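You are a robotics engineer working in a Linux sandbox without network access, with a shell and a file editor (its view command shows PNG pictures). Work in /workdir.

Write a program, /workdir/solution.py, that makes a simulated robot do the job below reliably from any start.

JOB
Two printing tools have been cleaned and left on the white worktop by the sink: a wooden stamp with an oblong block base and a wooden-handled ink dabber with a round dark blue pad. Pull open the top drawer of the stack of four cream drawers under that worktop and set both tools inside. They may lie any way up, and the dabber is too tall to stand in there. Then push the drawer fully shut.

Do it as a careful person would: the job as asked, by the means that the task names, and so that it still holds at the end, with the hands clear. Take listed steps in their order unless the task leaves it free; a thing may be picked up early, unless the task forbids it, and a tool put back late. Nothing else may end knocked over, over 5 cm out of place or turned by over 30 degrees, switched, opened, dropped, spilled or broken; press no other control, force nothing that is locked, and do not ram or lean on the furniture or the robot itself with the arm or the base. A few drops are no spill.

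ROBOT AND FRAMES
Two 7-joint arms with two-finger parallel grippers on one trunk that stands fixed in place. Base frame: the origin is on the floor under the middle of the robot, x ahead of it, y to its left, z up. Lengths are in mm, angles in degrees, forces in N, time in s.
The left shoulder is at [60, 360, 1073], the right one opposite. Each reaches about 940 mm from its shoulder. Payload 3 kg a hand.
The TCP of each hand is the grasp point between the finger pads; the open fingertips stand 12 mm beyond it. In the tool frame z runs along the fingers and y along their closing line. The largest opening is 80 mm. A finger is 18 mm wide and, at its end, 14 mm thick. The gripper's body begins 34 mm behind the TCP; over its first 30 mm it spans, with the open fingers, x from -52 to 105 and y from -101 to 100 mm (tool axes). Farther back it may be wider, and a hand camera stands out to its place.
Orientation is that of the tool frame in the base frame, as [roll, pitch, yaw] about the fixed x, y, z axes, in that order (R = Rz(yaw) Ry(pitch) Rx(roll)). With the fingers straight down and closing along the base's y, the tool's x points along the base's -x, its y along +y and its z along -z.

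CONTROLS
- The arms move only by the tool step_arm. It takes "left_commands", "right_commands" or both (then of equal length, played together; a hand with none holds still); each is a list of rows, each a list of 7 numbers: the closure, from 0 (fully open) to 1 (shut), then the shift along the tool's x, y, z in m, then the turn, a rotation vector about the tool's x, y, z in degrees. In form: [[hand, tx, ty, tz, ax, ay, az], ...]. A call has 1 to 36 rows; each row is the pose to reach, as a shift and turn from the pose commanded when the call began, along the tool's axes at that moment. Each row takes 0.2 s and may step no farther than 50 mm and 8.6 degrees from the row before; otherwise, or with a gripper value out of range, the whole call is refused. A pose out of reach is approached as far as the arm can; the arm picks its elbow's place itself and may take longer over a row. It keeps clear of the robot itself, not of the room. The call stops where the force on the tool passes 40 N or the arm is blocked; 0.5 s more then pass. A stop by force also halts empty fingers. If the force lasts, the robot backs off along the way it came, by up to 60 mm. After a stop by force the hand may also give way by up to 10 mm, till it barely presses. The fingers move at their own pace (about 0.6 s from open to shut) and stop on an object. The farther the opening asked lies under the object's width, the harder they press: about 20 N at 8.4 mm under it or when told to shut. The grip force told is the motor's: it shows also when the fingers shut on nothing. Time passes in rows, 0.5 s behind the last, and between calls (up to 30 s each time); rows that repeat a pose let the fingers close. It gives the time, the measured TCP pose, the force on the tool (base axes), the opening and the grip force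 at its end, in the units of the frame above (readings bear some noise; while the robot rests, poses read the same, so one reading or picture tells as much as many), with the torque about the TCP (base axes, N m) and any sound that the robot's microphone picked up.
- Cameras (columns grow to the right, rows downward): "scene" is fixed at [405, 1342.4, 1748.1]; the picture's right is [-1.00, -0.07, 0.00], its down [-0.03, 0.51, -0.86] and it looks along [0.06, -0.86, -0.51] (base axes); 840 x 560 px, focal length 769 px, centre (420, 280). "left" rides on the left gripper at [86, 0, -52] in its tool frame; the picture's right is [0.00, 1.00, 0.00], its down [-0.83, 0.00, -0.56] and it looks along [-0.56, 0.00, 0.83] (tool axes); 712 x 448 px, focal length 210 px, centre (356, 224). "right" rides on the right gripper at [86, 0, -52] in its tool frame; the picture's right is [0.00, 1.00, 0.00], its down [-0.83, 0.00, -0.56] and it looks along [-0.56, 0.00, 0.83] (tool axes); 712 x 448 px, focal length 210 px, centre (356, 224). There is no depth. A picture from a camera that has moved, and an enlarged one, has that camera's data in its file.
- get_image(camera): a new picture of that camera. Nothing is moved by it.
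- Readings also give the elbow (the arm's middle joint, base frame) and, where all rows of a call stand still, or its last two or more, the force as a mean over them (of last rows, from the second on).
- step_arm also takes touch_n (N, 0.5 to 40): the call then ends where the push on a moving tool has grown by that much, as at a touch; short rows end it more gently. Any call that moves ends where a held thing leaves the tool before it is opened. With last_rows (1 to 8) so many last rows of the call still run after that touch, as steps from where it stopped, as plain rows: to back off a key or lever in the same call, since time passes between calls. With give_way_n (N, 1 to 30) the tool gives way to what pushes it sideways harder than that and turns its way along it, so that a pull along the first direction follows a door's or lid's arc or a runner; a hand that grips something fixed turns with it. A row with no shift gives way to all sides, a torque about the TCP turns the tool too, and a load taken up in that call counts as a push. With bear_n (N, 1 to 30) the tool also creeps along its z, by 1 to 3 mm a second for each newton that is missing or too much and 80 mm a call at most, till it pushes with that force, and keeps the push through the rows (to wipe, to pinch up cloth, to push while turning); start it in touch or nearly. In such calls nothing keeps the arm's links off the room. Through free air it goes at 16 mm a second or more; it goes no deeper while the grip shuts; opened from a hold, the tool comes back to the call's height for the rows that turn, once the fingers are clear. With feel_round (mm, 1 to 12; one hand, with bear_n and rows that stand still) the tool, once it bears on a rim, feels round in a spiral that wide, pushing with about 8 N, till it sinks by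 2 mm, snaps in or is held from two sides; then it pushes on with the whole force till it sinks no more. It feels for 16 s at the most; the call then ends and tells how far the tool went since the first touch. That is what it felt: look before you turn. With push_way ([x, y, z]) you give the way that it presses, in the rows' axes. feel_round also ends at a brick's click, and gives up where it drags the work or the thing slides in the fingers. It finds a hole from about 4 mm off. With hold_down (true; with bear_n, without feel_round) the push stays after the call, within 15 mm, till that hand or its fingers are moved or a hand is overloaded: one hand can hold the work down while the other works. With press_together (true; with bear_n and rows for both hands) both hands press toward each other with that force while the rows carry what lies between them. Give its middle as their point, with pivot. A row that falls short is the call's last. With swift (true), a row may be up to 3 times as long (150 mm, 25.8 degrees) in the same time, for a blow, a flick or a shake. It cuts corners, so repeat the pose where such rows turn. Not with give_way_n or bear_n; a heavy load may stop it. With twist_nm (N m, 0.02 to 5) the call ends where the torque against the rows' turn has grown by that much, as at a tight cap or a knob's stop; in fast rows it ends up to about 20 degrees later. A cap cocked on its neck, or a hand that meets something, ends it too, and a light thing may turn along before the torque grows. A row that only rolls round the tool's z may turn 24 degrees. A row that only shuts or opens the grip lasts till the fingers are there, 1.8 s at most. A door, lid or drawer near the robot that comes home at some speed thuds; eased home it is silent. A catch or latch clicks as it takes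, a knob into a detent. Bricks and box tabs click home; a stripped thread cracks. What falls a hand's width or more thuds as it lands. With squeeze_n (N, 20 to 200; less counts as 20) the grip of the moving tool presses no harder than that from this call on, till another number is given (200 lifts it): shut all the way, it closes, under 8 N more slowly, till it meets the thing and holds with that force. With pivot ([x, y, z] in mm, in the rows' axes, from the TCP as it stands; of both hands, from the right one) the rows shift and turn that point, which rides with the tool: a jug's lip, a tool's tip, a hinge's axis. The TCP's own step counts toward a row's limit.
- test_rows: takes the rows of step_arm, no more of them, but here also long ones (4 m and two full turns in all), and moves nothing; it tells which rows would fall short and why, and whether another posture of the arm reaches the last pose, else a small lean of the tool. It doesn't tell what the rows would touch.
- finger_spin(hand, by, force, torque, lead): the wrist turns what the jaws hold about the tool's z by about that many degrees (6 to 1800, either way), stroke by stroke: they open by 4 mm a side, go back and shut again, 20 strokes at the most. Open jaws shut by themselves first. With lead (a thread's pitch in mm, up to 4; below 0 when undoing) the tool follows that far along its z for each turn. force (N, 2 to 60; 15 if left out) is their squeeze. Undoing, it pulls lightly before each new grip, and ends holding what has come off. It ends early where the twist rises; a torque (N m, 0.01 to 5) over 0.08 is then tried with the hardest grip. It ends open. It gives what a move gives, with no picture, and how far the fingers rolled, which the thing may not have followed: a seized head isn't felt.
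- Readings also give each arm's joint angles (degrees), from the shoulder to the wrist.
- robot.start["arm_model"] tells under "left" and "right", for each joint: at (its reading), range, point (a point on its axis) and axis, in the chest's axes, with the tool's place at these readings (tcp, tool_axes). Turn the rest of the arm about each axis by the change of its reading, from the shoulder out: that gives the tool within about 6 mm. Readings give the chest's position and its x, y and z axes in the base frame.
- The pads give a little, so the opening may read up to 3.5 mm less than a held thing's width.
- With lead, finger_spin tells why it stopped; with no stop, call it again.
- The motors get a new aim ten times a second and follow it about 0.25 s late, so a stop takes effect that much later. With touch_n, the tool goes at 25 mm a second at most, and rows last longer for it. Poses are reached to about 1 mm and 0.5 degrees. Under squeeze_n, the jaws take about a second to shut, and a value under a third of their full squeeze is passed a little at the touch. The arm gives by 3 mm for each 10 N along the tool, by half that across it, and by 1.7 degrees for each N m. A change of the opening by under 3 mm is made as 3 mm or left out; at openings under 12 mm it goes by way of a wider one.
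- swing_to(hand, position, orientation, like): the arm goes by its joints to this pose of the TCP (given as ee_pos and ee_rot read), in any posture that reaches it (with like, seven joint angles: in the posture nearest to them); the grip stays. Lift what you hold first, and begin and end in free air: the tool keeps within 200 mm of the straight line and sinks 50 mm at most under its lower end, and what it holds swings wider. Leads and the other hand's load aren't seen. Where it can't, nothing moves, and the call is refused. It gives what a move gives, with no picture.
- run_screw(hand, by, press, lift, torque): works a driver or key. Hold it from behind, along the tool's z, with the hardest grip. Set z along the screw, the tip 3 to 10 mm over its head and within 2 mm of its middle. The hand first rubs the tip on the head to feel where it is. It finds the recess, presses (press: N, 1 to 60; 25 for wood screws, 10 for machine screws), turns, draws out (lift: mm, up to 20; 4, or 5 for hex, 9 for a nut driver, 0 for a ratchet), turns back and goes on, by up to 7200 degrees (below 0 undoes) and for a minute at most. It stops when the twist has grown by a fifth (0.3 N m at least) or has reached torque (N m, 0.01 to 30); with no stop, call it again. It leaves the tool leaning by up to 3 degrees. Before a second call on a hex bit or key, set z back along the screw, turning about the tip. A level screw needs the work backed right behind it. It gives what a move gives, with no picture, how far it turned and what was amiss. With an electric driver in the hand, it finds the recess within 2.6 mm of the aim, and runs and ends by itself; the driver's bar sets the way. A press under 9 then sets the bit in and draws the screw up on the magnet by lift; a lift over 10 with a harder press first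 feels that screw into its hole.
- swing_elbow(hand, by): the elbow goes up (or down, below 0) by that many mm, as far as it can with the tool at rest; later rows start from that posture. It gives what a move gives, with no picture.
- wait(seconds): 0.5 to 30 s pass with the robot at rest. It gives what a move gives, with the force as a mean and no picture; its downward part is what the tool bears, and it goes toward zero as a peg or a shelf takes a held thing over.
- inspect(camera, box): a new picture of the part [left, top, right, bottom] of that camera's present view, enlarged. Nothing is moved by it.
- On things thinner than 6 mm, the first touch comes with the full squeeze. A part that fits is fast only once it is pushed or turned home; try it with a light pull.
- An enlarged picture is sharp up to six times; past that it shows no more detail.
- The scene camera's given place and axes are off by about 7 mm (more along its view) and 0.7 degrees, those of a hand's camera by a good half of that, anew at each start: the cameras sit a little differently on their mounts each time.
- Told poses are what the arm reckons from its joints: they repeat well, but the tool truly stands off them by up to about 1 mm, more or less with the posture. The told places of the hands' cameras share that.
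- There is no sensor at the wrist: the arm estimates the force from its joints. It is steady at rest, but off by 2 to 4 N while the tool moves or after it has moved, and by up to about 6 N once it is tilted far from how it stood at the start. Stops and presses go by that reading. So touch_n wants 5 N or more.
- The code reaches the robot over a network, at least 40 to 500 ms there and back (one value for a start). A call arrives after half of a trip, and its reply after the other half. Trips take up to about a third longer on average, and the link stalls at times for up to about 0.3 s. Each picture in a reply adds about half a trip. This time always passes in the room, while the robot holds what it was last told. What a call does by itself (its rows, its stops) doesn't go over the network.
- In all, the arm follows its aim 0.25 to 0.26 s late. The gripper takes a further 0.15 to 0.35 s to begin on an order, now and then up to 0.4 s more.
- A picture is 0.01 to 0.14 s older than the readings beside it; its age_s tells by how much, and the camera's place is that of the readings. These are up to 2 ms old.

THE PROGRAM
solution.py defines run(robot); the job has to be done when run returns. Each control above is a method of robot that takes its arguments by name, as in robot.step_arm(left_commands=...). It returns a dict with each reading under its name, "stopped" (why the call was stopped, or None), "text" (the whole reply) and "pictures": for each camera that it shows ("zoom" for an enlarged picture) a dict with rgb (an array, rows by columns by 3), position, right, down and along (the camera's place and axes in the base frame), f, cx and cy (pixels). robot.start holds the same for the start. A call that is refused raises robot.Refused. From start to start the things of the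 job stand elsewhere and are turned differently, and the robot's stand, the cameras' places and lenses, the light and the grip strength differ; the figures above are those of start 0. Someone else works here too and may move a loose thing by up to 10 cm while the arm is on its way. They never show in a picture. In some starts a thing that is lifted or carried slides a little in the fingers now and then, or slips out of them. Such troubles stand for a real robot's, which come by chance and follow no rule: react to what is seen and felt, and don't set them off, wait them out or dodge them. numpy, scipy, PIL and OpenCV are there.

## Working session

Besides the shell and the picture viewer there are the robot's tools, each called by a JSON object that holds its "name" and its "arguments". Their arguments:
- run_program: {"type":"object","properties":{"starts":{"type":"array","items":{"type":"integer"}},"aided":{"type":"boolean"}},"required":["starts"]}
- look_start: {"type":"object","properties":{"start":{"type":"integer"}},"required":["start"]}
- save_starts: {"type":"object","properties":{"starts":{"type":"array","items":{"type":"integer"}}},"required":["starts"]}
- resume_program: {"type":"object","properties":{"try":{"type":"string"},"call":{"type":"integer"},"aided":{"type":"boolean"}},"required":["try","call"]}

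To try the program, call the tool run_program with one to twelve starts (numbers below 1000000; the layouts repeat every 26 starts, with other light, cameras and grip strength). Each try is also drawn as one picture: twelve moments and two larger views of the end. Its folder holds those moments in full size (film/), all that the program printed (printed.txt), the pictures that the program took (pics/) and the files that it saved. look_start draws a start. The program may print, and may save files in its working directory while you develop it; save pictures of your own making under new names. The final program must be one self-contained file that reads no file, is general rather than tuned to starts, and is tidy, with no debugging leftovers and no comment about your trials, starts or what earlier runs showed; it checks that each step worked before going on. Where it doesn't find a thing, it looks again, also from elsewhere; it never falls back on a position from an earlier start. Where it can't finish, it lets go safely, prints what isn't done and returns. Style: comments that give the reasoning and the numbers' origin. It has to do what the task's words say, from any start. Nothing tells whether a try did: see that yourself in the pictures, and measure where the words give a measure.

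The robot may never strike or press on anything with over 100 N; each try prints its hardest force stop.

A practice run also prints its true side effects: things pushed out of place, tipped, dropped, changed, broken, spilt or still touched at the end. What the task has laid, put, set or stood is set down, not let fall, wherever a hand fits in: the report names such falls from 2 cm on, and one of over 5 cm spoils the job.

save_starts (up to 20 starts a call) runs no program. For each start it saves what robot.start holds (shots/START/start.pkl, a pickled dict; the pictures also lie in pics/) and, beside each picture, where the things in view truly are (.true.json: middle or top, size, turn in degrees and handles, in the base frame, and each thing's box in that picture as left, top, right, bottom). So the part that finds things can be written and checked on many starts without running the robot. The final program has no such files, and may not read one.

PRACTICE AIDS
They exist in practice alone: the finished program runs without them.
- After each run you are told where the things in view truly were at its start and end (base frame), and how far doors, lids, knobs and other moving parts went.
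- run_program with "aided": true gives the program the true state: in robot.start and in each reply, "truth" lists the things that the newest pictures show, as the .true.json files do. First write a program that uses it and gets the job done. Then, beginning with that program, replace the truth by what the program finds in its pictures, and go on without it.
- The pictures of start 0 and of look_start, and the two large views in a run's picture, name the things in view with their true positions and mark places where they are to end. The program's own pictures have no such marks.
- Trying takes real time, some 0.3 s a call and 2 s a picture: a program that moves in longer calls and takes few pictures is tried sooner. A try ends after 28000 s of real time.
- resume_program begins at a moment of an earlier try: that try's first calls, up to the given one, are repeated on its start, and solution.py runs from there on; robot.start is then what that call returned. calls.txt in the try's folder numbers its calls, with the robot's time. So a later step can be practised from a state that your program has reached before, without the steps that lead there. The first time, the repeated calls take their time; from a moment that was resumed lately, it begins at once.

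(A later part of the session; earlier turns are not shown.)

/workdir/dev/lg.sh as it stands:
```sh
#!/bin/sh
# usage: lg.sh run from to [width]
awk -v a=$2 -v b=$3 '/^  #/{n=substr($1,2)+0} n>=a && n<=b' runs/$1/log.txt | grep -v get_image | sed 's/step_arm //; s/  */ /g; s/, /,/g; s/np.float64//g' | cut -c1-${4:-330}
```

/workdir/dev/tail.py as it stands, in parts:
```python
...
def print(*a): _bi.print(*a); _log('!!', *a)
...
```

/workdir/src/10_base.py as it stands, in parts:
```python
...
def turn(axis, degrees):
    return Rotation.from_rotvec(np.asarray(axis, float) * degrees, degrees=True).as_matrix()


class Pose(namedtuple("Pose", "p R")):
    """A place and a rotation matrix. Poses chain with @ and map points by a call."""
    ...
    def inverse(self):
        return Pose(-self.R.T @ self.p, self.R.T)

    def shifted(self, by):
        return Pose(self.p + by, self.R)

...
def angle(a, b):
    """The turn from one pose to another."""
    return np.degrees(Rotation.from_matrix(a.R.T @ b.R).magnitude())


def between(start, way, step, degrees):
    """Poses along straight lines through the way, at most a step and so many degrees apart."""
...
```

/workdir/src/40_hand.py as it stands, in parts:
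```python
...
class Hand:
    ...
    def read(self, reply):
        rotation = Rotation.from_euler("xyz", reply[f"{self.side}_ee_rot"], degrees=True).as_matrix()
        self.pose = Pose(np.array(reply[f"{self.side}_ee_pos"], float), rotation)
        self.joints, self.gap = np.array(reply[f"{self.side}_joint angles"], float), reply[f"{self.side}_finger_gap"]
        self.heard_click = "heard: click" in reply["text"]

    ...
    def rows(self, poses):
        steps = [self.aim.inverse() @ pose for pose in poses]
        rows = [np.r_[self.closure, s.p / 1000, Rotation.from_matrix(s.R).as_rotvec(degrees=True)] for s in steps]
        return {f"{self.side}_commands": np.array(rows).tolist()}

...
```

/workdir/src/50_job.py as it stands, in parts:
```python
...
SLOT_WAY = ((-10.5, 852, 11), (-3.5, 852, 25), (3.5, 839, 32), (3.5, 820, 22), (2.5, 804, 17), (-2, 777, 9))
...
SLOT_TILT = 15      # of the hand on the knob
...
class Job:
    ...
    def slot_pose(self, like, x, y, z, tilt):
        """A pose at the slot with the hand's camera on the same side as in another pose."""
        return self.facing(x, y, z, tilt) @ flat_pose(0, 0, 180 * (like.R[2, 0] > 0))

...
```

{"name": "run_program", "arguments": {"starts": [172,174], "aided": true}}

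```text
start 172: the program ran to its end; ended at 234 s after 79 calls; force stops 0; side effects: none; picture: runs/045_start172/film.png
truly, at the start (base frame, mm): top sink unit drawer middle [788.0, -77.0, 788.0], slid to 0.0 (shut 0.0, open 455.0); thank you stamp middle [816.0, 7.0, 945.0], turned -89.0 degrees; ink dabber middle [795.0, -100.0, 957.0], turned -121.0 degrees
truly, at the end (base frame, mm): top sink unit drawer middle [788.0, -77.0, 788.0], slid to 0.0 (shut 0.0, open 455.0); thank you stamp middle [788.0, -164.0, 802.0], turned -120.0 degrees; ink dabber middle [704.0, -164.0, 786.0], turned -85.0 degrees
truly, parts that move: top sink unit drawer slides from 0 (shut) to 455 (open) mm: 0 at the start, 0 to 297.1 on the way, 0 at the end; second sink unit drawer slides from 0 (shut) to 455 (open) mm: 0 at the start, 0 to 0 on the way, 0 at the end; third sink unit drawer slides from 0 (shut) to 455 (open) mm: 0 at the start, 0 to 0 on the way, 0 at the end
Done: both tools are in the drawer and it is shut.

start 174: the program ran to its end; ended at 252 s after 97 calls; force stops 0; side effects: stamp on the floor; picture: runs/045_start174/film.png
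truly, at the start (base frame, mm): top sink unit drawer middle [538.0, -506.0, 788.0], slid to 0.0 (shut 0.0, open 455.0); thank you stamp middle [599.0, -391.0, 945.0], turned -55.0 degrees; ink dabber middle [445.0, -610.0, 957.0], turned -104.0 degrees
truly, at the end (base frame, mm): top sink unit drawer middle [538.0, -506.0, 788.0], slid to 0.0 (shut 0.0, open 455.0); thank you stamp middle [782.0, 169.0, 16.0], turned -50.0 degrees; ink dabber middle [483.0, -362.0, 786.0], turned -35.0 degrees
truly, parts that move: top sink unit drawer slides from 0 (shut) to 455 (open) mm: 0 at the start, 0 to 95.7 on the way, 0 at the end; second sink unit drawer slides from 0 (shut) to 455 (open) mm: 0 at the start, 0 to 0 on the way, 0 at the end; third sink unit drawer slides from 0 (shut) to 455 (open) mm: 0 at the start, 0 to 0 on the way, 0 at the end
Looking again: the right hand stopped early (stopped in row 10 (right hand): the held thing left the tool; the commanded pose is now the measured one).
Not done: the stamp was not found.
```

```bash
cd /workdir && sh dev/lg.sh 045_start174 28 85 260; echo; sh dev/lg.sh 045_start172 62 76 260
```

```text
 #28 81.1 r c[ -27. 199.5 1120. ] F[-1.4,-0.1,-2.4] gap 80.0 q[-29,-23,45,128,18,70,53] 
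 #29 82.8 swing_to r c[ 18.3 78.1 1212. ] F[0.3,-0.1,0.3] gap 80.0 q[-23,-36,25,128,11,84,19] 
 #30 84.3 swing_to r c[ 15.4 -66.9 1279.4] F[-0.9,-1.7,-0.8] gap 80.0 q[-17,-48,5,129,3,99,-13] 
> plan_setting 0.1s None
> plan_setting 0.1s (5,'[ 241.2 -134.9 1031. ] head 180 tilt -15','[-26.9 290. 936.4] head -180 tilt -26','[-15.5 125. 861.9] head -180 tilt -24')
> plan_pick 4.4s (50,'right','ink dabber','[ 241.2 -134.9 996. ] head 180 tilt -15')
 #31 93.9 r c[ 213.9 -135.4 1091.8] F[-1.9,0.0,0.3] gap 80.0 q[11,-38,-39,147,-35,54,-139] 
> find4 ink dabber z910: c[ 248.5 -133. 957.5] up True m 0.77 err [ 1.9 -2. 0.5] tilt 0
 #33 96.6 r c[ 246.4 -133.8 995. ] F[-0.1,-2.3,-1.0] gap 80.0 q[16,-21,-51,149,-35,34,-141] 
> find5 ink dabber z910: c[ 246.4 -133. 957.5] up True m 0.83 err [ 0.4 -0.5 0.5] tilt 0
 #35 97.9 r c[ 245. -134. 995.1] F[-0.6,-2.5,-1.4] gap 80.0 q[16,-21,-51,149,-36,34,-140] 
 #36 101.2 r c[ 244.4 -133.7 995. ] F[0.2,-2.3,-1.5] gap 25.3 q[16,-21,-50,149,-36,34,-140] INHAND [-8. -0.7 36.1] tilt 0
 #37 102.4 r c[ 244.4 -133.7 995. ] F[0.1,-2.3,-1.5] gap 24.6 q[16,-21,-50,149,-36,34,-140] INHAND [-8. -0.7 36.1] tilt 0
> plan_setting 0.1s (5,'[ 244.3 -133.4 1029.9] head 180 tilt -15','[-29.1 290. 935. ] head -180 tilt -26','[-17.7 125. 860.6] head -180 tilt -24')
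 #38 103.9 r c[ 242.4 -134.3 1029.2] F[0.9,-1.7,-0.4] gap 24.6 q[15,-26,-47,147,-35,42,-141] INHAND [-8.4 0.1 36.2] tilt 1
 #39 111.8 r c[-47.4 289.8 935.5] F[1.5,-0.3,-0.8] gap 24.6 q[32,9,0,129,-38,42,-71] INHAND [-9. -4.8 38.4] tilt 15
 #40 112.9 r c[-30.8 290.1 935.5] F[0.2,-1.0,-0.7] gap 24.6 q[31,10,0,129,-39,41,-73] INHAND [-9.4 -5.3 38.2] tilt 15
 #41 120.7 r c[-30.8 148.8 935.7] F[0.3,-0.9,-2.8] gap 24.6 q[28,-10,-3,154,-45,35,-71] {'touch_n': 15} INHAND [-9.3 -5.8 38.4] tilt 15
 #42 128.6 r c[-19.2 124.9 861.4] F[0.6,-2.1,0.0] gap 24.6 q[20,0,-2,156,-61,24,-59] {'touch_n': 15} INHAND [-8. -7.1 38.4] tilt 17
 #43 130.2 r c[-19.9 125. 861.5] F[-1.5,-1.2,-0.3] gap 34.6 q[20,0,-2,156,-61,24,-59] INHAND [-2. -9.7 47.7] tilt 8
 #44 136.5 r c[-26.1 125.4 887.9] F[-1.8,-0.9,-0.1] gap 34.6 q[26,-4,-3,157,-63,31,-55] 
 #45 138.1 r c[-26.1 125.4 887.8] F[-1.7,-0.9,-0.1] gap 69.4 q[26,-4,-3,157,-63,31,-55] 
 #46 140.3 r c[-10.8 125.1 861.8] F[-0.7,-1.1,0.3] gap 69.4 q[24,1,-5,155,-70,28,-50] {'touch_n': 8}
 #47 143.7 r c[-10.8 125.1 861.9] F[-0.6,-1.2,0.3] gap 0.0 q[24,1,-5,155,-70,28,-50] 
 #48 145.0 r c[-10.8 125.1 861.9] F[-0.7,-1.1,0.3] gap 0.0 q[24,1,-5,155,-70,28,-50] 
 #49 146.8 r c[-10.8 125.1 861.9] F[-0.7,-1.3,0.3] gap 33.9 q[24,1,-5,155,-70,28,-50] 
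 #50 148.6 r c[-36.1 124.7 904.9] F[-1.1,-2.2,-0.6] gap 33.9 q[27,-8,-2,158,-58,33,-59] 
 #51 test_rows right every row is in reach
 #52 151.8 r c[ -34.5 125. 1120.6] F[1.1,-2.4,-2.0] gap 33.9 q[33,-33,-2,147,-34,63,-88] 
 #53 153.6 r c[ -34.7 124.7 1120.6] F[1.1,-2.5,-1.8] gap 80.0 q[33,-34,-2,147,-34,63,-88] 
 #54 155.3 swing_to r c[ 34.5 16.4 1201.5] F[-0.1,-0.7,-0.5] gap 80.0 q[8,-41,0,138,-15,81,-50] 
 #55 157.0 swing_to r c[ 15.5 -66.9 1279.9] F[-0.3,0.2,-0.6] gap 80.0 q[-15,-48,3,129,3,99,-12] 
> plan_setting 0.0s None
> plan_setting 0.0s (11,'[ 191.6 125.8 1006.3] head 88 tilt -15','[-22.1 290. 911.9] head -180 tilt -26','[-15.3 156. 862.3] head -180 tilt -32')
> plan_pick 2.9s (46,'right','stamp','[192.3 126. 971. ] head 88 tilt -15')
 #56 162.9 r c[ 192.3 151.1 1066.6] F[0.0,0.0,0.0] gap 80.0 q[-7,7,9,108,-11,76,-37] 
> find6 stamp z910: c[199.6 127.4 945. ] up True m 0.88 err [-1.2 -3.1 0. ] tilt 0
 #58 165.7 r c[199.2 126.2 970.3] F[0.0,0.6,-0.8] gap 80.0 q[-8,11,8,118,-13,62,-36] 
> find7 stamp z910: c[198.2 129.3 945. ] up True m 0.86 err [-0.9 -0.9 0. ] tilt 0
 #60 167.2 r c[198.3 128.6 970.3] F[-0.7,0.7,-0.9] gap 80.0 q[-8,11,8,118,-13,62,-36] 
 #61 170.8 r c[198.4 128.6 970.3] F[-0.8,0.8,-1.0] gap 23.4 q[-8,11,8,118,-13,62,-36] INHAND [-8.4 0.2 23.9] tilt 0
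 #62 172.0 r c[198.3 128.6 970.3] F[-0.7,0.7,-1.0] gap 23.0 q[-8,11,8,118,-13,62,-36] INHAND [-8.5 0.1 23.9] tilt 0
> plan_setting 0.1s (12,'[ 198.5 128.1 1005. ] head 89 tilt -15','[-21.1 290. 911.4] head -180 tilt -26','[-14.3 156. 861.9] head -180 tilt -32')
 #63 173.5 r c[ 197.6 127.4 1004.4] F[-0.5,-1.3,-1.3] gap 23.0 q[-8,8,8,116,-12,67,-37] INHAND [-8.9 0.1 23.9] tilt 0
 #64 179.5 r c[-21.4 288.2 909.3] F[-1.2,-1.3,-1.3] gap 23.0 q[9,14,21,128,-48,41,-67] INHAND [-8.4 -0.2 24.1] tilt 11
 #65 187.4 r c[-23.3 154.9 909.5] F[0.7,-0.3,-0.3] gap 23.0 q[5,-4,19,153,-54,32,-62] {'touch_n': 15} INHAND [-9.4 1. 25.1] tilt 13
 #66 189.7 r c[-28.6 155.2 907.8] F[-0.9,-0.5,-1.4] gap 22.7 q[6,-2,23,152,-69,42,-46] {'touch_n': 15} INHAND [-10. 3.3 24.4] tilt 23 stopped in row 9 (right hand): the force on the tool changed by as much as was asked; the commanded pose now lies on the row's
 #67 192.2 r c[-21.6 277.8 912. ] F[1.6,-0.7,-0.8] gap 8.3 q[9,12,21,130,-49,41,-66] stopped in row 10 (right hand): the held thing left the tool; the commanded pose is now the measured one
!! Looking again: the right hand stopped early (stopped in row 10 (right hand): the held thing left the tool; the commanded pose is now the measured one).
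 #68 194.0 r c[-21.5 278.1 911.9] F[0.9,-1.1,-1.2] gap 50.2 q[9,12,21,130,-49,41,-66] heard: thud,thud
 #69 test_rows right every row is in reach
 #70 197.2 r c[ -21.5 278.3 1119.9] F[-1.4,0.0,0.8] gap 50.2 q[9,-6,22,121,-27,61,-90] 
 #71 198.8 r c[ -21.5 278.3 1119.8] F[-1.3,0.0,0.7] gap 80.0 q[9,-6,22,121,-27,61,-90] 
 #72 200.6 swing_to r c[ 63.1 89.7 1219.3] F[-0.3,0.9,-0.7] gap 80.0 q[-4,-27,14,125,-11,79,-51] 
 #73 202.3 swing_to r c[ 15.2 -67.3 1279.6] F[-0.7,-0.5,-0.6] gap 80.0 q[-16,-48,4,129,3,99,-12] 
 #74 204.7 r c[ 39.8 30. 1169.8] F[0.2,-1.3,-0.1] gap 80.0 q[-28,-49,27,145,11,69,34] 
> find8 stamp z910: None 
 #76 207.0 r c[ 100.1 -110.6 1169.7] F[-1.7,-0.3,-1.6] gap 80.0 q[-34,-46,8,145,5,76,16] 
> find9 stamp z910: None 
 #78 209.7 r c[ 99.8 170.3 1169.3] F[-0.2,-1.0,-1.2] gap 80.0 q[-30,-15,35,118,5,71,47] 
> find10 stamp z910: None 
 #80 211.5 swing_to r c[ 73.1 51.2 1236.6] F[-0.2,-1.5,-1.3] gap 80.0 q[-25,-32,21,124,5,85,16] 
 #81 213.0 swing_to r c[ 15.4 -66.9 1279.9] F[-1.0,-1.3,-0.4] gap 80.0 q[-17,-48,5,129,3,99,-13] 
> plan_slides 1.3s (6,16,'left',(0,0,30),array([ 47.7,-1.3,15. ,127. ,-107.3,15.3,27.1]),0)
 #82 216.2 l c[-469. 410.7 1280.6] F[-2.9,-0.1,-0.2] gap 34.2 q[37,-48,-11,128,-8,99,28] 
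 #83 218.1 swing_to l c[-216. 391.3 1284.5] F[-2.2,-0.4,-1.1] gap 34.2 q[41,-24,2,127,-57,57,27] 
 #84 220.1 swing_to l c[-140.4 64.8 1095.2] F[-3.5,-0.2,1.2] gap 34.2 q[47,-1,15,127,-106,15,26] 
 #85 223.7 l c[-142.6 0.1 831.7] F[-4.1,-1.5,0.6] gap 34.2 q[54,33,20,121,-137,44,59] 

 #62 184.2 l c[-219.4 481. 1280.1] F[0.4,0.2,0.7] gap 34.5 q[11,-49,-10,129,-8,100,2] 
 #63 186.2 swing_to l c[-105.5 404.3 1153.1] F[-1.0,1.4,1.4] gap 34.5 q[-6,-20,30,131,-36,92,8] 
 #64 188.3 swing_to l c[-73.1 245.6 998.6] F[0.5,2.9,-0.3] gap 34.5 q[-25,9,72,134,-64,85,15] 
 #65 190.3 swing_to l c[-139.9 41.1 1096.2] F[3.0,1.3,-4.9] gap 34.5 q[-44,37,113,136,-91,77,20] 
 #66 194.6 l c[-337.6 1.6 842.2] F[2.6,1.1,-3.4] gap 34.5 q[22,30,60,139,-89,71,59] 
 #67 198.1 l c[-297.9 1.7 803.1] F[1.7,0.8,-2.6] gap 34.5 q[24,36,53,136,-97,69,60] {'touch_n': 10} DRAWER 296.9
 #68 200.8 l c[-295.7 1.6 805.8] F[4.5,3.5,4.2] gap 12.0 q[23,36,53,136,-97,69,60] DRAWER 297.0
 #69 202.1 l c[-295.7 1.6 805.8] F[4.8,3.4,5.0] gap 11.7 q[23,36,53,136,-97,70,60] DRAWER 297.1
 #70 209.0 l c[-183. 1.2 805.5] F[-4.3,2.3,4.1] gap 11.7 q[16,37,47,131,-105,62,52] {'touch_n': 25} DRAWER 184.6
 #71 216.9 l c[-45.7 0.7 805.1] F[-0.6,1.6,1.7] gap 11.7 q[23,45,33,119,-126,76,58] {'touch_n': 15} DRAWER 49.0 ARMCLEAR -24
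 #72 220.4 l c[ 4.1 0.7 805. ] F[-8.3,2.8,2.8] gap 11.7 q[25,49,28,113,-132,80,60] {'touch_n': 15} DRAWER -0.0 heard: click ARMCLEAR -3
 #73 222.3 l c[ 4.1 0.7 805. ] F[3.1,0.1,-3.2] gap 33.6 q[25,49,28,113,-132,80,60] DRAWER 0.0
 #74 227.2 l c[-140.5 40.3 1093.8] F[3.2,0.8,-3.3] gap 33.6 q[22,-14,33,138,-62,38,12] 
 #75 test_rows left every row is in reach
 #76 228.7 l c[-140. 40.5 1119.2] F[1.0,-0.9,-4.6] gap 33.6 q[23,-16,31,137,-58,39,7] 
```

```bash
cd /workdir && cat > solution.py <<'E'
def run(robot):
    s = robot.start
    print([l for l in s['text'].split('\n') if l.strip() and not l.startswith(('right_', 'chest', 'left_torque', 'left_elbow'))])
    r = robot.get_image(camera='scene')
    print([(t['name'], t.get('now'), t['centre'], t.get('tilt')) for t in r.get('truth', []) if 'top' in t['name'] or 'stamp' in t['name'] or 'dabber' in t['name']])
E
```

```text
(no output)
```

{"name": "resume_program", "arguments": {"try": "044_start172", "call": 71, "aided": true}}

```text
start 172: the program ran to its end; ended at 225 s after 1 calls; force stops 0; side effects: none; picture: runs/046_start172/film.png
truly, at the start (base frame, mm): top sink unit drawer middle [788.0, -77.0, 788.0], slid to 0.0 (shut 0.0, open 455.0); thank you stamp middle [816.0, 7.0, 945.0], turned -89.0 degrees; ink dabber middle [795.0, -100.0, 957.0], turned -121.0 degrees
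truly, at the end (base frame, mm): top sink unit drawer middle [679.0, -77.0, 788.0], slid to 109.2 (shut 0.0, open 455.0); thank you stamp middle [689.0, -161.0, 802.0], turned -116.0 degrees; ink dabber middle [605.0, -156.0, 786.0], turned -77.0 degrees; second sink unit drawer middle [788.0, -77.0, 642.0], slid to 0.0 (shut 0.0, open 455.0)
truly, parts that move: top sink unit drawer slides from 0 (shut) to 455 (open) mm: 0 at the start, 0 to 307.2 on the way, 109.2 at the end; second sink unit drawer slides from 0 (shut) to 455 (open) mm: 0 at the start, 0 to 0 on the way, 0 at the end; third sink unit drawer slides from 0 (shut) to 455 (open) mm: 0 at the start, 0 to 0 on the way, 0 at the end
['time_s: 224.6', 'left_ee_pos: [454.2, -81.7, 801.5]', 'left_ee_rot: [118.9, 0.2, 90.4]', 'left_force: [4.2, 0.0, -4.6]', 'left_finger_gap: 0.6', 'left_gripper_force: 0.0', 'left_joint angles: [21.0, 41.9, 38.5, 124.1, -118.5, 70.4, 56.8]', "left joints allow a turn about the tool's z of: [270.0, -90.0]", "stopped in row 25 (left hand): the force on the tool changed by as much as was asked; the commanded pose now lies on the row's line, as far along as the tool got"]
[('top sink unit drawer', 109.2, [679.0, -77.0, 788.0], None), ('thank you stamp', None, [689.0, -161.0, 802.0], 0), ('ink dabber', None, [605.0, -156.0, 786.0], 98)]
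```

{"name": "resume_program", "arguments": {"try": "044_start172", "call": 67, "aided": true}}

```text
start 172: the program crashed; ended at 208 s after 1 calls; force stops 0; side effects: sink unit u3 drawer4 is still touched; picture: runs/047_start172/film.png
truly, at the start (base frame, mm): top sink unit drawer middle [788.0, -77.0, 788.0], slid to 0.0 (shut 0.0, open 455.0); thank you stamp middle [816.0, 7.0, 945.0], turned -89.0 degrees; ink dabber middle [795.0, -100.0, 957.0], turned -121.0 degrees
truly, at the end (base frame, mm): top sink unit drawer middle [481.0, -77.0, 788.0], slid to 307.1 (shut 0.0, open 455.0); thank you stamp middle [491.0, -161.0, 802.0], turned -116.0 degrees; top sink unit drawer inside top [546.0, -77.0, 768.0], turned -90.0 degrees; ink dabber middle [407.0, -156.0, 786.0], turned -77.0 degrees
truly, parts that move: top sink unit drawer slides from 0 (shut) to 455 (open) mm: 0 at the start, 0 to 307.2 on the way, 307.1 at the end; second sink unit drawer slides from 0 (shut) to 455 (open) mm: 0 at the start, 0 to 0 on the way, 0 at the end; third sink unit drawer slides from 0 (shut) to 455 (open) mm: 0 at the start, 0 to 0 on the way, 0 at the end
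['time_s: 207.5', 'left_ee_pos: [252.4, -81.6, 804.9]', 'left_ee_rot: [133.9, 0.0, 90.4]', 'left_force: [-1.4, -0.1, -1.4]', 'left_finger_gap: 34.2', 'left_gripper_force: 0.0', 'left_joint angles: [24.5, 36.1, 52.8, 136.7, -97.2, 69.5, 60.9]', "left joints allow a turn about the tool's z of: [270.0, -60.0]"]
Traceback (most recent call last):
  File "solution.py", line 5, in run
    print([(t['name'], t.get('now'), t['centre'], t.get('tilt')) for t in r.get('truth', []) if 'top' in t['name'] or 'stamp' in t['name'] or 'dabber' in t['name']])
                                     ~^^^^^^^^^^
KeyError: 'centre'
```

{"name": "resume_program", "arguments": {"try": "044_start172", "call": 69, "aided": true}}

```text
start 172: the program crashed; ended at 213 s after 1 calls; force stops 0; side effects: sink unit u3 drawer4 is still touched; picture: runs/048_start172/film.png
truly, at the start (base frame, mm): top sink unit drawer middle [788.0, -77.0, 788.0], slid to 0.0 (shut 0.0, open 455.0); thank you stamp middle [816.0, 7.0, 945.0], turned -89.0 degrees; ink dabber middle [795.0, -100.0, 957.0], turned -121.0 degrees
truly, at the end (base frame, mm): top sink unit drawer middle [483.0, -77.0, 788.0], slid to 305.9 (shut 0.0, open 455.0); thank you stamp middle [492.0, -161.0, 802.0], turned -116.0 degrees; top sink unit drawer inside top [547.0, -77.0, 768.0], turned -90.0 degrees; ink dabber middle [408.0, -156.0, 786.0], turned -77.0 degrees
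truly, parts that move: top sink unit drawer slides from 0 (shut) to 455 (open) mm: 0 at the start, 0 to 307.1 on the way, 305.9 at the end
['time_s: 212.2', 'left_ee_pos: [251.5, -82.0, 800.5]', 'left_ee_rot: [134.0, -0.2, 90.2]', 'left_force: [-2.8, -3.5, -12.7]', 'left_mean force: [-2.91, -3.54, -12.76]', 'left_finger_gap: 11.1', 'left_gripper_force: 42.8', 'left_joint angles: [25.0, 36.8, 52.3, 136.4, -97.5, 69.7, 61.0]', "left joints allow a turn about the tool's z of: [270.0, -60.0]"]
Traceback (most recent call last):
  File "solution.py", line 5, in run
    print([(t['name'], t.get('now'), t['centre'], t.get('tilt')) for t in r.get('truth', []) if 'top' in t['name'] or 'stamp' in t['name'] or 'dabber' in t['name']])
                                     ~^^^^^^^^^^
KeyError: 'centre'
```

{"name": "resume_program", "arguments": {"try": "044_start172", "call": 83, "aided": true}}

```text
start 172: the program ran to its end; ended at 255 s after 1 calls; force stops 0; side effects: none; picture: runs/049_start172/film.png
truly, at the start (base frame, mm): top sink unit drawer middle [788.0, -77.0, 788.0], slid to 0.0 (shut 0.0, open 455.0); thank you stamp middle [816.0, 7.0, 945.0], turned -89.0 degrees; ink dabber middle [795.0, -100.0, 957.0], turned -121.0 degrees
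truly, at the end (base frame, mm): top sink unit drawer middle [679.0, -77.0, 788.0], slid to 109.3 (shut 0.0, open 455.0); ink dabber middle [605.0, -156.0, 786.0], turned -77.0 degrees; second sink unit drawer middle [788.0, -77.0, 642.0], slid to 0.0 (shut 0.0, open 455.0)
truly, parts that move: top sink unit drawer slides from 0 (shut) to 455 (open) mm: 0 at the start, 0 to 109.3 on the way, 109.3 at the end; second sink unit drawer slides from 0 (shut) to 455 (open) mm: 0 at the start, 0 to 0 on the way, 0 at the end
['time_s: 254.5', 'left_ee_pos: [452.4, -81.8, 804.6]', 'left_ee_rot: [119.6, 0.3, 89.9]', 'left_force: [2.5, 1.2, -4.1]', 'left_finger_gap: 33.9', 'left_gripper_force: 0.0', 'left_joint angles: [14.1, 45.0, 45.6, 125.1, -121.3, 73.9, 54.1]', "left joints allow a turn about the tool's z of: [270.0, -100.0]"]
[('top sink unit drawer', 109.3, [679.0, -77.0, 788.0], None), ('thank you stamp', None, [689.0, -161.0, 802.0], 0), ('ink dabber', None, [605.0, -156.0, 786.0], 98)]
```

{"name": "resume_program", "arguments": {"try": "044_start172", "call": 98, "aided": true}}

```text
start 172: the program ran to its end; ended at 293 s after 1 calls; force stops 0; side effects: sink unit u3 drawer4 is still touched; picture: runs/050_start172/film.png
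truly, at the start (base frame, mm): top sink unit drawer middle [788.0, -77.0, 788.0], slid to 0.0 (shut 0.0, open 455.0); thank you stamp middle [816.0, 7.0, 945.0], turned -89.0 degrees; ink dabber middle [795.0, -100.0, 957.0], turned -121.0 degrees
truly, at the end (base frame, mm): top sink unit drawer middle [678.0, -77.0, 788.0], slid to 110.6 (shut 0.0, open 455.0); ink dabber middle [604.0, -156.0, 786.0], turned -77.0 degrees; second sink unit drawer middle [788.0, -77.0, 642.0], slid to 0.0 (shut 0.0, open 455.0)
truly, parts that move: top sink unit drawer slides from 0 (shut) to 455 (open) mm: 0 at the start, 0 to 110.7 on the way, 110.6 at the end; second sink unit drawer slides from 0 (shut) to 455 (open) mm: 0 at the start, 0 to 0 on the way, 0 at the end
['time_s: 292.3', 'left_ee_pos: [453.6, -120.6, 802.4]', 'left_ee_rot: [119.1, 0.0, 90.0]', 'left_force: [-0.2, -0.8, -17.8]', 'left_mean force: [-0.22, -0.83, -17.76]', 'left_finger_gap: 0.0', 'left_gripper_force: 16.0', 'left_joint angles: [16.7, 50.4, 47.0, 118.5, -121.0, 77.2, 50.6]', "left joints allow a turn about the tool's z of: [260.0, -90.0]"]
[('top sink unit drawer', 110.7, [678.0, -77.0, 788.0], None), ('ink dabber', None, [604.0, -156.0, 786.0], 98)]
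```

```bash
cd /workdir && cat > solution.py <<'E'
def run(robot):
    s = robot.start
    print([l for l in s['text'].split('\n') if l.strip() and not any(k in l for k in ('chest', 'torque', 'elbow', 'joints allow', 'gripper_force'))])
E
```

```text
(no output)
```

{"name": "resume_program", "arguments": {"try": "044_start172", "call": 35, "aided": true}}

```text
start 172: the program ran to its end; ended at 127 s after 0 calls; force stops 0; side effects: dabber is still touched; picture: runs/051_start172/film.png
truly, at the start (base frame, mm): top sink unit drawer middle [788.0, -77.0, 788.0], slid to 0.0 (shut 0.0, open 455.0); thank you stamp middle [816.0, 7.0, 945.0], turned -89.0 degrees; ink dabber middle [795.0, -100.0, 957.0], turned -121.0 degrees
truly, at the end (base frame, mm): top sink unit drawer middle [481.0, -77.0, 788.0], slid to 307.2 (shut 0.0, open 455.0); thank you stamp middle [816.0, 7.0, 945.0], turned -89.0 degrees; top sink unit drawer inside top [546.0, -77.0, 768.0], turned -90.0 degrees; ink dabber middle [403.0, -164.0, 791.0], turned -90.0 degrees; second sink unit drawer middle [788.0, -77.0, 642.0], slid to 0.0 (shut 0.0, open 455.0)
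truly, parts that move: top sink unit drawer slides from 0 (shut) to 455 (open) mm: 0 at the start, 0 to 307.2 on the way, 307.2 at the end; second sink unit drawer slides from 0 (shut) to 455 (open) mm: 0 at the start, 0 to 0 on the way, 0 at the end; third sink unit drawer slides from 0 (shut) to 455 (open) mm: 0 at the start, 0 to 0 on the way, 0 at the end
['time_s: 127.0', 'left_ee_pos: [329.6, 400.0, 1279.8]', 'left_ee_rot: [180.0, 0.1, 179.9]', 'left_force: [0.5, 0.0, 0.0]', 'left_finger_gap: 80.1', 'left_joint angles: [11.2, -49.8, -10.5, 129.2, -8.1, 100.0, 2.8]', 'right_ee_pos: [414.9, -164.0, 790.7]', 'right_ee_rot: [179.8, -25.3, -179.8]', 'right_force: [3.8, -1.1, 9.0]', 'right_finger_gap: 16.8', 'right_joint angles: [-12.2, 25.0, 35.0, 138.3, -6.1, 44.6, 28.2]']
```

{"name": "resume_program", "arguments": {"try": "044_start174", "call": 50, "aided": true}}

```text
start 174: the program ran to its end; ended at 135 s after 0 calls; force stops 0; side effects: none; picture: runs/052_start174/film.png
truly, at the start (base frame, mm): top sink unit drawer middle [538.0, -506.0, 788.0], slid to 0.0 (shut 0.0, open 455.0); thank you stamp middle [599.0, -391.0, 945.0], turned -55.0 degrees; ink dabber middle [445.0, -610.0, 957.0], turned -104.0 degrees
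truly, at the end (base frame, mm): top sink unit drawer middle [471.0, -439.0, 788.0], slid to 95.4 (shut 0.0, open 455.0); thank you stamp middle [599.0, -391.0, 945.0], turned -55.0 degrees; ink dabber middle [419.0, -607.0, 929.0], turned -11.0 degrees; washing-up liquid middle [615.0, -799.0, 1022.0], turned -135.0 degrees; plastic cup middle [793.0, -565.0, 952.0], turned 45.0 degrees; second sink unit drawer middle [538.0, -506.0, 642.0], slid to 0.0 (shut 0.0, open 455.0)
truly, parts that move: top sink unit drawer slides from 0 (shut) to 455 (open) mm: 0 at the start, 0 to 95.8 on the way, 95.4 at the end; second sink unit drawer slides from 0 (shut) to 455 (open) mm: 0 at the start, 0 to 0 on the way, 0 at the end; third sink unit drawer slides from 0 (shut) to 455 (open) mm: 0 at the start, 0 to 0 on the way, 0 at the end
['time_s: 134.9', 'left_ee_pos: [329.4, 280.4, 1281.2]', 'left_ee_rot: [-179.9, 0.1, 179.9]', 'left_force: [-1.2, -0.3, 1.0]', 'left_finger_gap: 80.0', 'left_joint angles: [37.9, -48.5, -11.7, 128.1, -8.9, 99.6, 28.5]', 'right_ee_pos: [458.1, -545.4, 1031.6]', 'right_ee_rot: [180.0, -15.0, -45.5]', 'right_force: [-0.4, 0.0, -0.1]', 'right_finger_gap: 15.4', 'right_joint angles: [15.6, -27.7, -39.7, 150.5, -35.4, 42.4, -132.7]', 'stopped in row 4 (right hand): the held thing left the tool; the commanded pose is now the measured one']
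```

{"name": "resume_program", "arguments": {"try": "044_start174", "call": 51, "aided": true}}

```text
start 174: the program ran to its end; ended at 136 s after 0 calls; force stops 0; side effects: none; picture: runs/053_start174/film.png
truly, at the start (base frame, mm): top sink unit drawer middle [538.0, -506.0, 788.0], slid to 0.0 (shut 0.0, open 455.0); thank you stamp middle [599.0, -391.0, 945.0], turned -55.0 degrees; ink dabber middle [445.0, -610.0, 957.0], turned -104.0 degrees
truly, at the end (base frame, mm): top sink unit drawer middle [471.0, -439.0, 788.0], slid to 95.4 (shut 0.0, open 455.0); thank you stamp middle [599.0, -391.0, 945.0], turned -55.0 degrees; ink dabber middle [416.0, -611.0, 929.0], turned -11.0 degrees; washing-up liquid middle [615.0, -799.0, 1022.0], turned -135.0 degrees; plastic cup middle [793.0, -565.0, 952.0], turned 45.0 degrees; second sink unit drawer middle [538.0, -506.0, 642.0], slid to 0.0 (shut 0.0, open 455.0)
truly, parts that move: top sink unit drawer slides from 0 (shut) to 455 (open) mm: 0 at the start, 0 to 95.4 on the way, 95.4 at the end; second sink unit drawer slides from 0 (shut) to 455 (open) mm: 0 at the start, 0 to 0 on the way, 0 at the end
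['time_s: 136.3', 'left_ee_pos: [329.5, 280.3, 1281.2]', 'left_ee_rot: [-179.9, 0.1, 179.9]', 'left_force: [-2.0, -0.8, 1.1]', 'left_finger_gap: 80.0', 'left_joint angles: [37.9, -48.5, -11.7, 128.1, -8.9, 99.6, 28.5]', 'right_ee_pos: [459.3, -547.6, 1014.2]', 'right_ee_rot: [180.0, -15.0, -45.4]', 'right_force: [-1.7, -0.8, 0.2]', 'right_finger_gap: 0.0', 'right_joint angles: [15.8, -25.2, -41.1, 151.4, -35.8, 39.0, -132.6]']
```

```bash
cd /workdir && python - <<'E'
from PIL import Image, ImageDraw
import glob
fs=[f for f in sorted(glob.glob('/workdir/runs/044_start174/pics/*.png')) if 'scene' not in f][2:14]
W,H=445,280; im=Image.new('RGB',(W*3,H*4))
for i,f in enumerate(fs):
    p=Image.open(f).convert('RGB').resize((W,H)); ImageDraw.Draw(p).text((4,4),f.split('/')[-1],fill=(255,255,0)); im.paste(p,(i%3*W,i//3*H))
im.save('/workdir/dev/s174.png')
E
```

```text
(no output)
```

View /workdir/dev/s174.png

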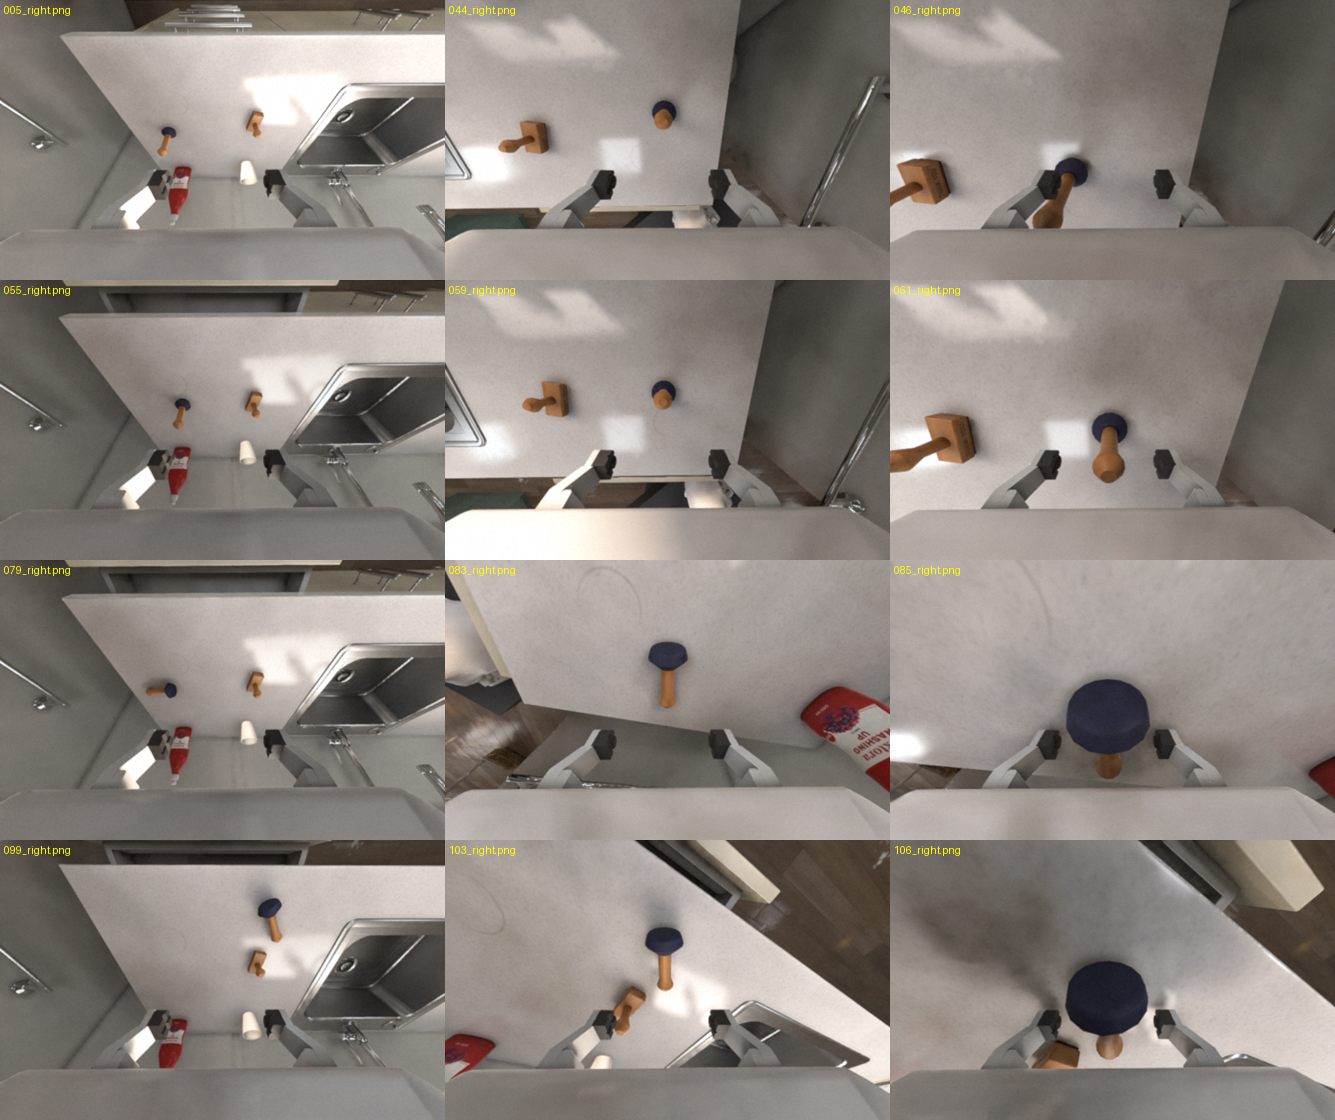

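```bash
cd /workdir && grep '> cabinet' runs/045_start174/log.txt; sed -n 63,68p runs/045_start174/calls.txt; sh dev/lg.sh 045_start174 66 66 600; sed -n 215,291p src/20_vision.py
cat src/10_base.py src/20_vision.py src/30_model.py src/40_hand.py src/50_job.py > solution.py; cat >> solution.py <<'E'

class Arm:
    def __init__(s, *a): pass
def run(robot):
    np.set_printoptions(precision=1, suppress=True, linewidth=200)
    j = Job(robot); h = j.hands[1]; h.closure = 1
    R = turn(Z, -45); o = h.pose.p - R @ (-23.3, 154.9, 909.5); j.cabinet = Pose(o, R)
    like = h.pose
    def holding(x, y, z, lean):
        pose = j.slot_pose(like, x, y, z, lean + SLOT_TILT)
        return pose.shifted(-pose.R @ (-60.5 * np.sin(np.radians(15)), 0, 60.5 * np.cos(np.radians(15))))
    way = [holding(x, 156, z, l) for x, z, l in SLOT_WAY][:4]
    print([j.cabinet.inverse()(p.p) for p in way], angle(h.pose, way[0]))
    h.aim = way[0]
    for k, p in enumerate(between(h.aim, way[1:], 4, 2)[1::2]):
        r = robot.step_arm(**h.rows(between(h.aim, [p], 4, 2)), touch_n=15); h.read(r); h.aim = p
        t = [t for t in r['truth'] if 'stamp' in t['name']]
        print(k, j.cabinet.inverse()(h.pose.p), r['right_force'], h.gap, h.joints.round(), t and (h.pose.inverse()(t[0]['centre']), t[0]['tilt'], t[0]['yaw']), r['stopped'])
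        if r['stopped']: break
E
```

```text
> cabinet (array([ 368.2, -342.5,    0. ]), np.float64(-45.2)) true bar at [ -0.5   4.5 805. ]
> cabinet (array([ 366.5, -341.3,    0. ]), np.float64(-45.35)) true bar at [  1.5   4.8 805. ]
63 173.5 s step_arm
64 179.5 s step_arm
65 187.4 s step_arm
66 189.7 s step_arm
67 192.2 s step_arm
68 194.0 s step_arm
 #66 189.7 r c[-28.6 155.2 907.8] F[-0.9,-0.5,-1.4] gap 22.7 q[6,-2,23,152,-69,42,-46] {'touch_n': 15} INHAND [-10. 3.3 24.4] tilt 23 stopped in row 9 (right hand): the force on the tool changed by as much as was asked; the commanded pose now lies on the row's line,as far along as the tool got
            pixels = np.clip((self.view.project(points) - self.middle) * self.zoom + self.SIZE / 2, -1e4, 1e4)
            cv2.fillConvexPoly(labels, cv2.convexHull((pixels * 16).astype(np.int32)), colour, shift=4)
        return labels

    def score(self, shape, pose):
        labels = self.draw(shape, pose)
        return sum(float(gain[labels == colour].sum()) for colour, gain in self.gain.items())

    def match(self, shape, pose):
        """Pixels that agree, as a share of those that either the silhouette or the colours close round it claim."""
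        labels = self.draw(shape, pose)
        rim = (cv2.dilate(labels, np.ones((17, 17))) > 0) & (labels == 0)
        agree = self.wood[labels == WOOD].sum() + self.blue[labels == BLUE].sum()
        # The added area keeps a tool that is mostly hidden from matching on a few pixels.
        return agree / (self.seen[labels > 0].sum() + (self.wood + self.blue)[rim].sum() + 100)


# A level on which a tool may be: its height, and its x and y ranges in the cabinet's frame.
Surface = namedtuple("Surface", "z x y")
WORKTOP = Surface(TOP_Z, (TOP_FRONT, TOP_BACK), (TOP_END, BASIN_Y[0]))
Sighting = namedtuple("Sighting", "shape pose upright level match")


def covers(surface, points, spare=0):
    return ((points[..., 0] > surface.x[0] - spare) & (points[..., 0] < surface.x[1] + spare)
            & (points[..., 1] > surface.y[0] - spare) & (points[..., 1] < surface.y[1] + spare))


def blobs(view, maps, cabinet, surface):
    """For each patch of a tool's colours and size, the places over the surface where its middle may be."""
    wood, blue = maps
    mask = cv2.morphologyEx((wood + blue > 0.5).astype(np.uint8), cv2.MORPH_CLOSE, np.ones((5, 5)))
    count, labels, stats, middles = cv2.connectedComponentsWithStats(mask)
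    for k in range(1, count):
        # That may be half way up a tool, on its foot or on its knob.
        places = [view.on_level(middles[k], surface.z + height) for height in (30, 10, 55)]
        area = stats[k, cv2.CC_STAT_AREA] * (view.depth(places[0]) / view.f) ** 2
        # A tool shows 1000 to 3000 square mm; parts of it may be hidden, or both may overlap.
        if 300 < area < 20000 and covers(surface, cabinet.inverse()(places[0]), 60) and wood[labels == k].mean() > 0.2:
            yield places


def fit(shape, rest, patch, places, level):
    """The pose in which a tool, resting that way near those places, best explains the patch."""
    def posed(c):
        return resting(shape, turn(Z, c[2]) @ rest, c[0], c[1], level)

    def score(c):
        return patch.score(shape, posed(c))

    # A standing stamp looks the same after half a turn, a standing dabber after any.
    if rest[2, 2] > 0.99:
        yaws = range(0, 180, 45) if shape is STAMP else [0]
    else:
        yaws, places = range(0, 360, 30), places[:1]
    rough = [climb(score, (*place[:2], yaw), (16, 16, 0), 1) for yaw in yaws for place in places]
    fine = [climb(score, c, (6, 6, 15 * (len(yaws) > 1)), 4) for c, _ in sorted(rough, key=lambda r: -r[1])[:2]]
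    return posed(max(fine, key=lambda r: r[1])[0])


def find_tool(shape, view, cabinet, surface, before=None):
    """The best fit of a tool's silhouette, in any way that it can rest, to the colours on a surface; None if poor."""
    maps = colour_maps(view, cabinet(grid(np.linspace(*surface.x, 16), np.linspace(*surface.y, 16), [surface.z])))
    starts = [[before.pose(corners(shape)[:, 2].max() / 2 * Z)]] if before else []
    for places in blobs(view, maps, cabinet, surface):
        if all(np.linalg.norm(places[0] - known[0]) > 25 for known in starts):
            starts.append(places)
    best = None
    for places in (places for places in starts if view.depth(places[0]) > 50):
        patch = Patch(view, maps, places[0])
        for rest in shape.rests:
            pose = fit(shape, rest, patch, places, surface.z)
            match = patch.match(shape, pose)
            if covers(surface, cabinet.inverse()(pose(30 * Z)), 10) and (best is None or match > best.match):
                best = Sighting(shape, pose, rest[2, 2] > 0.99, surface.z, match)
    # Blur and shading cost even a true fit up to 0.3.
    return best if best and best.match > 0.5 else None
```

{"name": "resume_program", "arguments": {"try": "045_start174", "call": 65, "aided": true}}

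```text
start 174: the program ran to its end; ended at 197 s after 9 calls; force stops 0; side effects: stamp is still touched; picture: runs/054_start174/film.png
truly, at the start (base frame, mm): top sink unit drawer middle [538.0, -506.0, 788.0], slid to 0.0 (shut 0.0, open 455.0); thank you stamp middle [599.0, -391.0, 945.0], turned -55.0 degrees; ink dabber middle [445.0, -610.0, 957.0], turned -104.0 degrees
truly, at the end (base frame, mm): top sink unit drawer middle [471.0, -439.0, 788.0], slid to 95.3 (shut 0.0, open 455.0); thank you stamp middle [467.0, -228.0, 853.0], turned 34.0 degrees; ink dabber middle [414.0, -294.0, 786.0], turned -36.0 degrees; second sink unit drawer middle [538.0, -506.0, 642.0], slid to 0.0 (shut 0.0, open 455.0)
truly, parts that move: top sink unit drawer slides from 0 (shut) to 455 (open) mm: 0 at the start, 0 to 95.7 on the way, 95.3 at the end; second sink unit drawer slides from 0 (shut) to 455 (open) mm: 0 at the start, 0 to 0 on the way, 0 at the end; third sink unit drawer slides from 0 (shut) to 455 (open) mm: 0 at the start, 0 to 0 on the way, 0 at the end
[array([-22. , 156. , 911.4]), array([-29.1, 156. , 906.8]), array([-28.6, 156. , 890.3]), array([-19.2, 156. , 876.1])] 3.8154176558465447
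0 [-25.1 155.  909.4] [0.7, 0.0, 4.0] 23.0 [  5.  -4.  21. 153. -59.  35. -58.] (array([-9.9,  1.6, 25. ]), 15, 35.0) None
1 [-27.8 155.3 909.3] [0.1, 1.2, 5.6] 23.0 [  6.  -4.  22. 153. -63.  38. -53.] (array([-10.1,   1.9,  25.1]), 17, 35.0) None
2 [-29.  155.9 908.8] [-0.1, 0.2, 9.3] 23.0 [  6.  -3.  23. 152. -67.  41. -49.] (array([-11.1,   1.7,  24.3]), 19, 35.0) None
3 [-31.1 156.2 907.8] [1.5, 1.2, 9.2] 23.0 [  7.  -2.  24. 152. -71.  44. -44.] (array([-11.1,   2.1,  25. ]), 21, 35.0) None
4 [-29.7 154.2 897.6] [-0.1, -0.9, -2.2] 22.7 [  8.   0.  25. 152. -74.  47. -40.] (array([-9.1,  3.6, 24.5]), 28, 34.0) None
5 [-28.3 154.8 891. ] [-0.8, -1.1, 0.1] 22.7 [  8.   2.  25. 151. -78.  51. -36.] (array([-10.1,   3.5,  24.8]), 31, 33.0) None
6 [-27.  153.9 885.1] [-0.6, -1.0, -0.9] 22.7 [  8.   3.  25. 151. -79.  50. -34.] (array([-8.8,  3.4, 24.9]), 33, 34.0) None
7 [-23.4 153.9 880.7] [-1.1, -0.4, -1.5] 22.7 [  7.   3.  24. 151. -78.  47. -37.] (array([-8.8,  4.1, 24.8]), 30, 34.0) None
8 [-20.3 154.8 877.2] [0.1, -1.0, -1.2] 22.7 [  6.   3.  23. 151. -77.  43. -40.] (array([-8.9,  3.5, 24.5]), 26, 34.0) None
```

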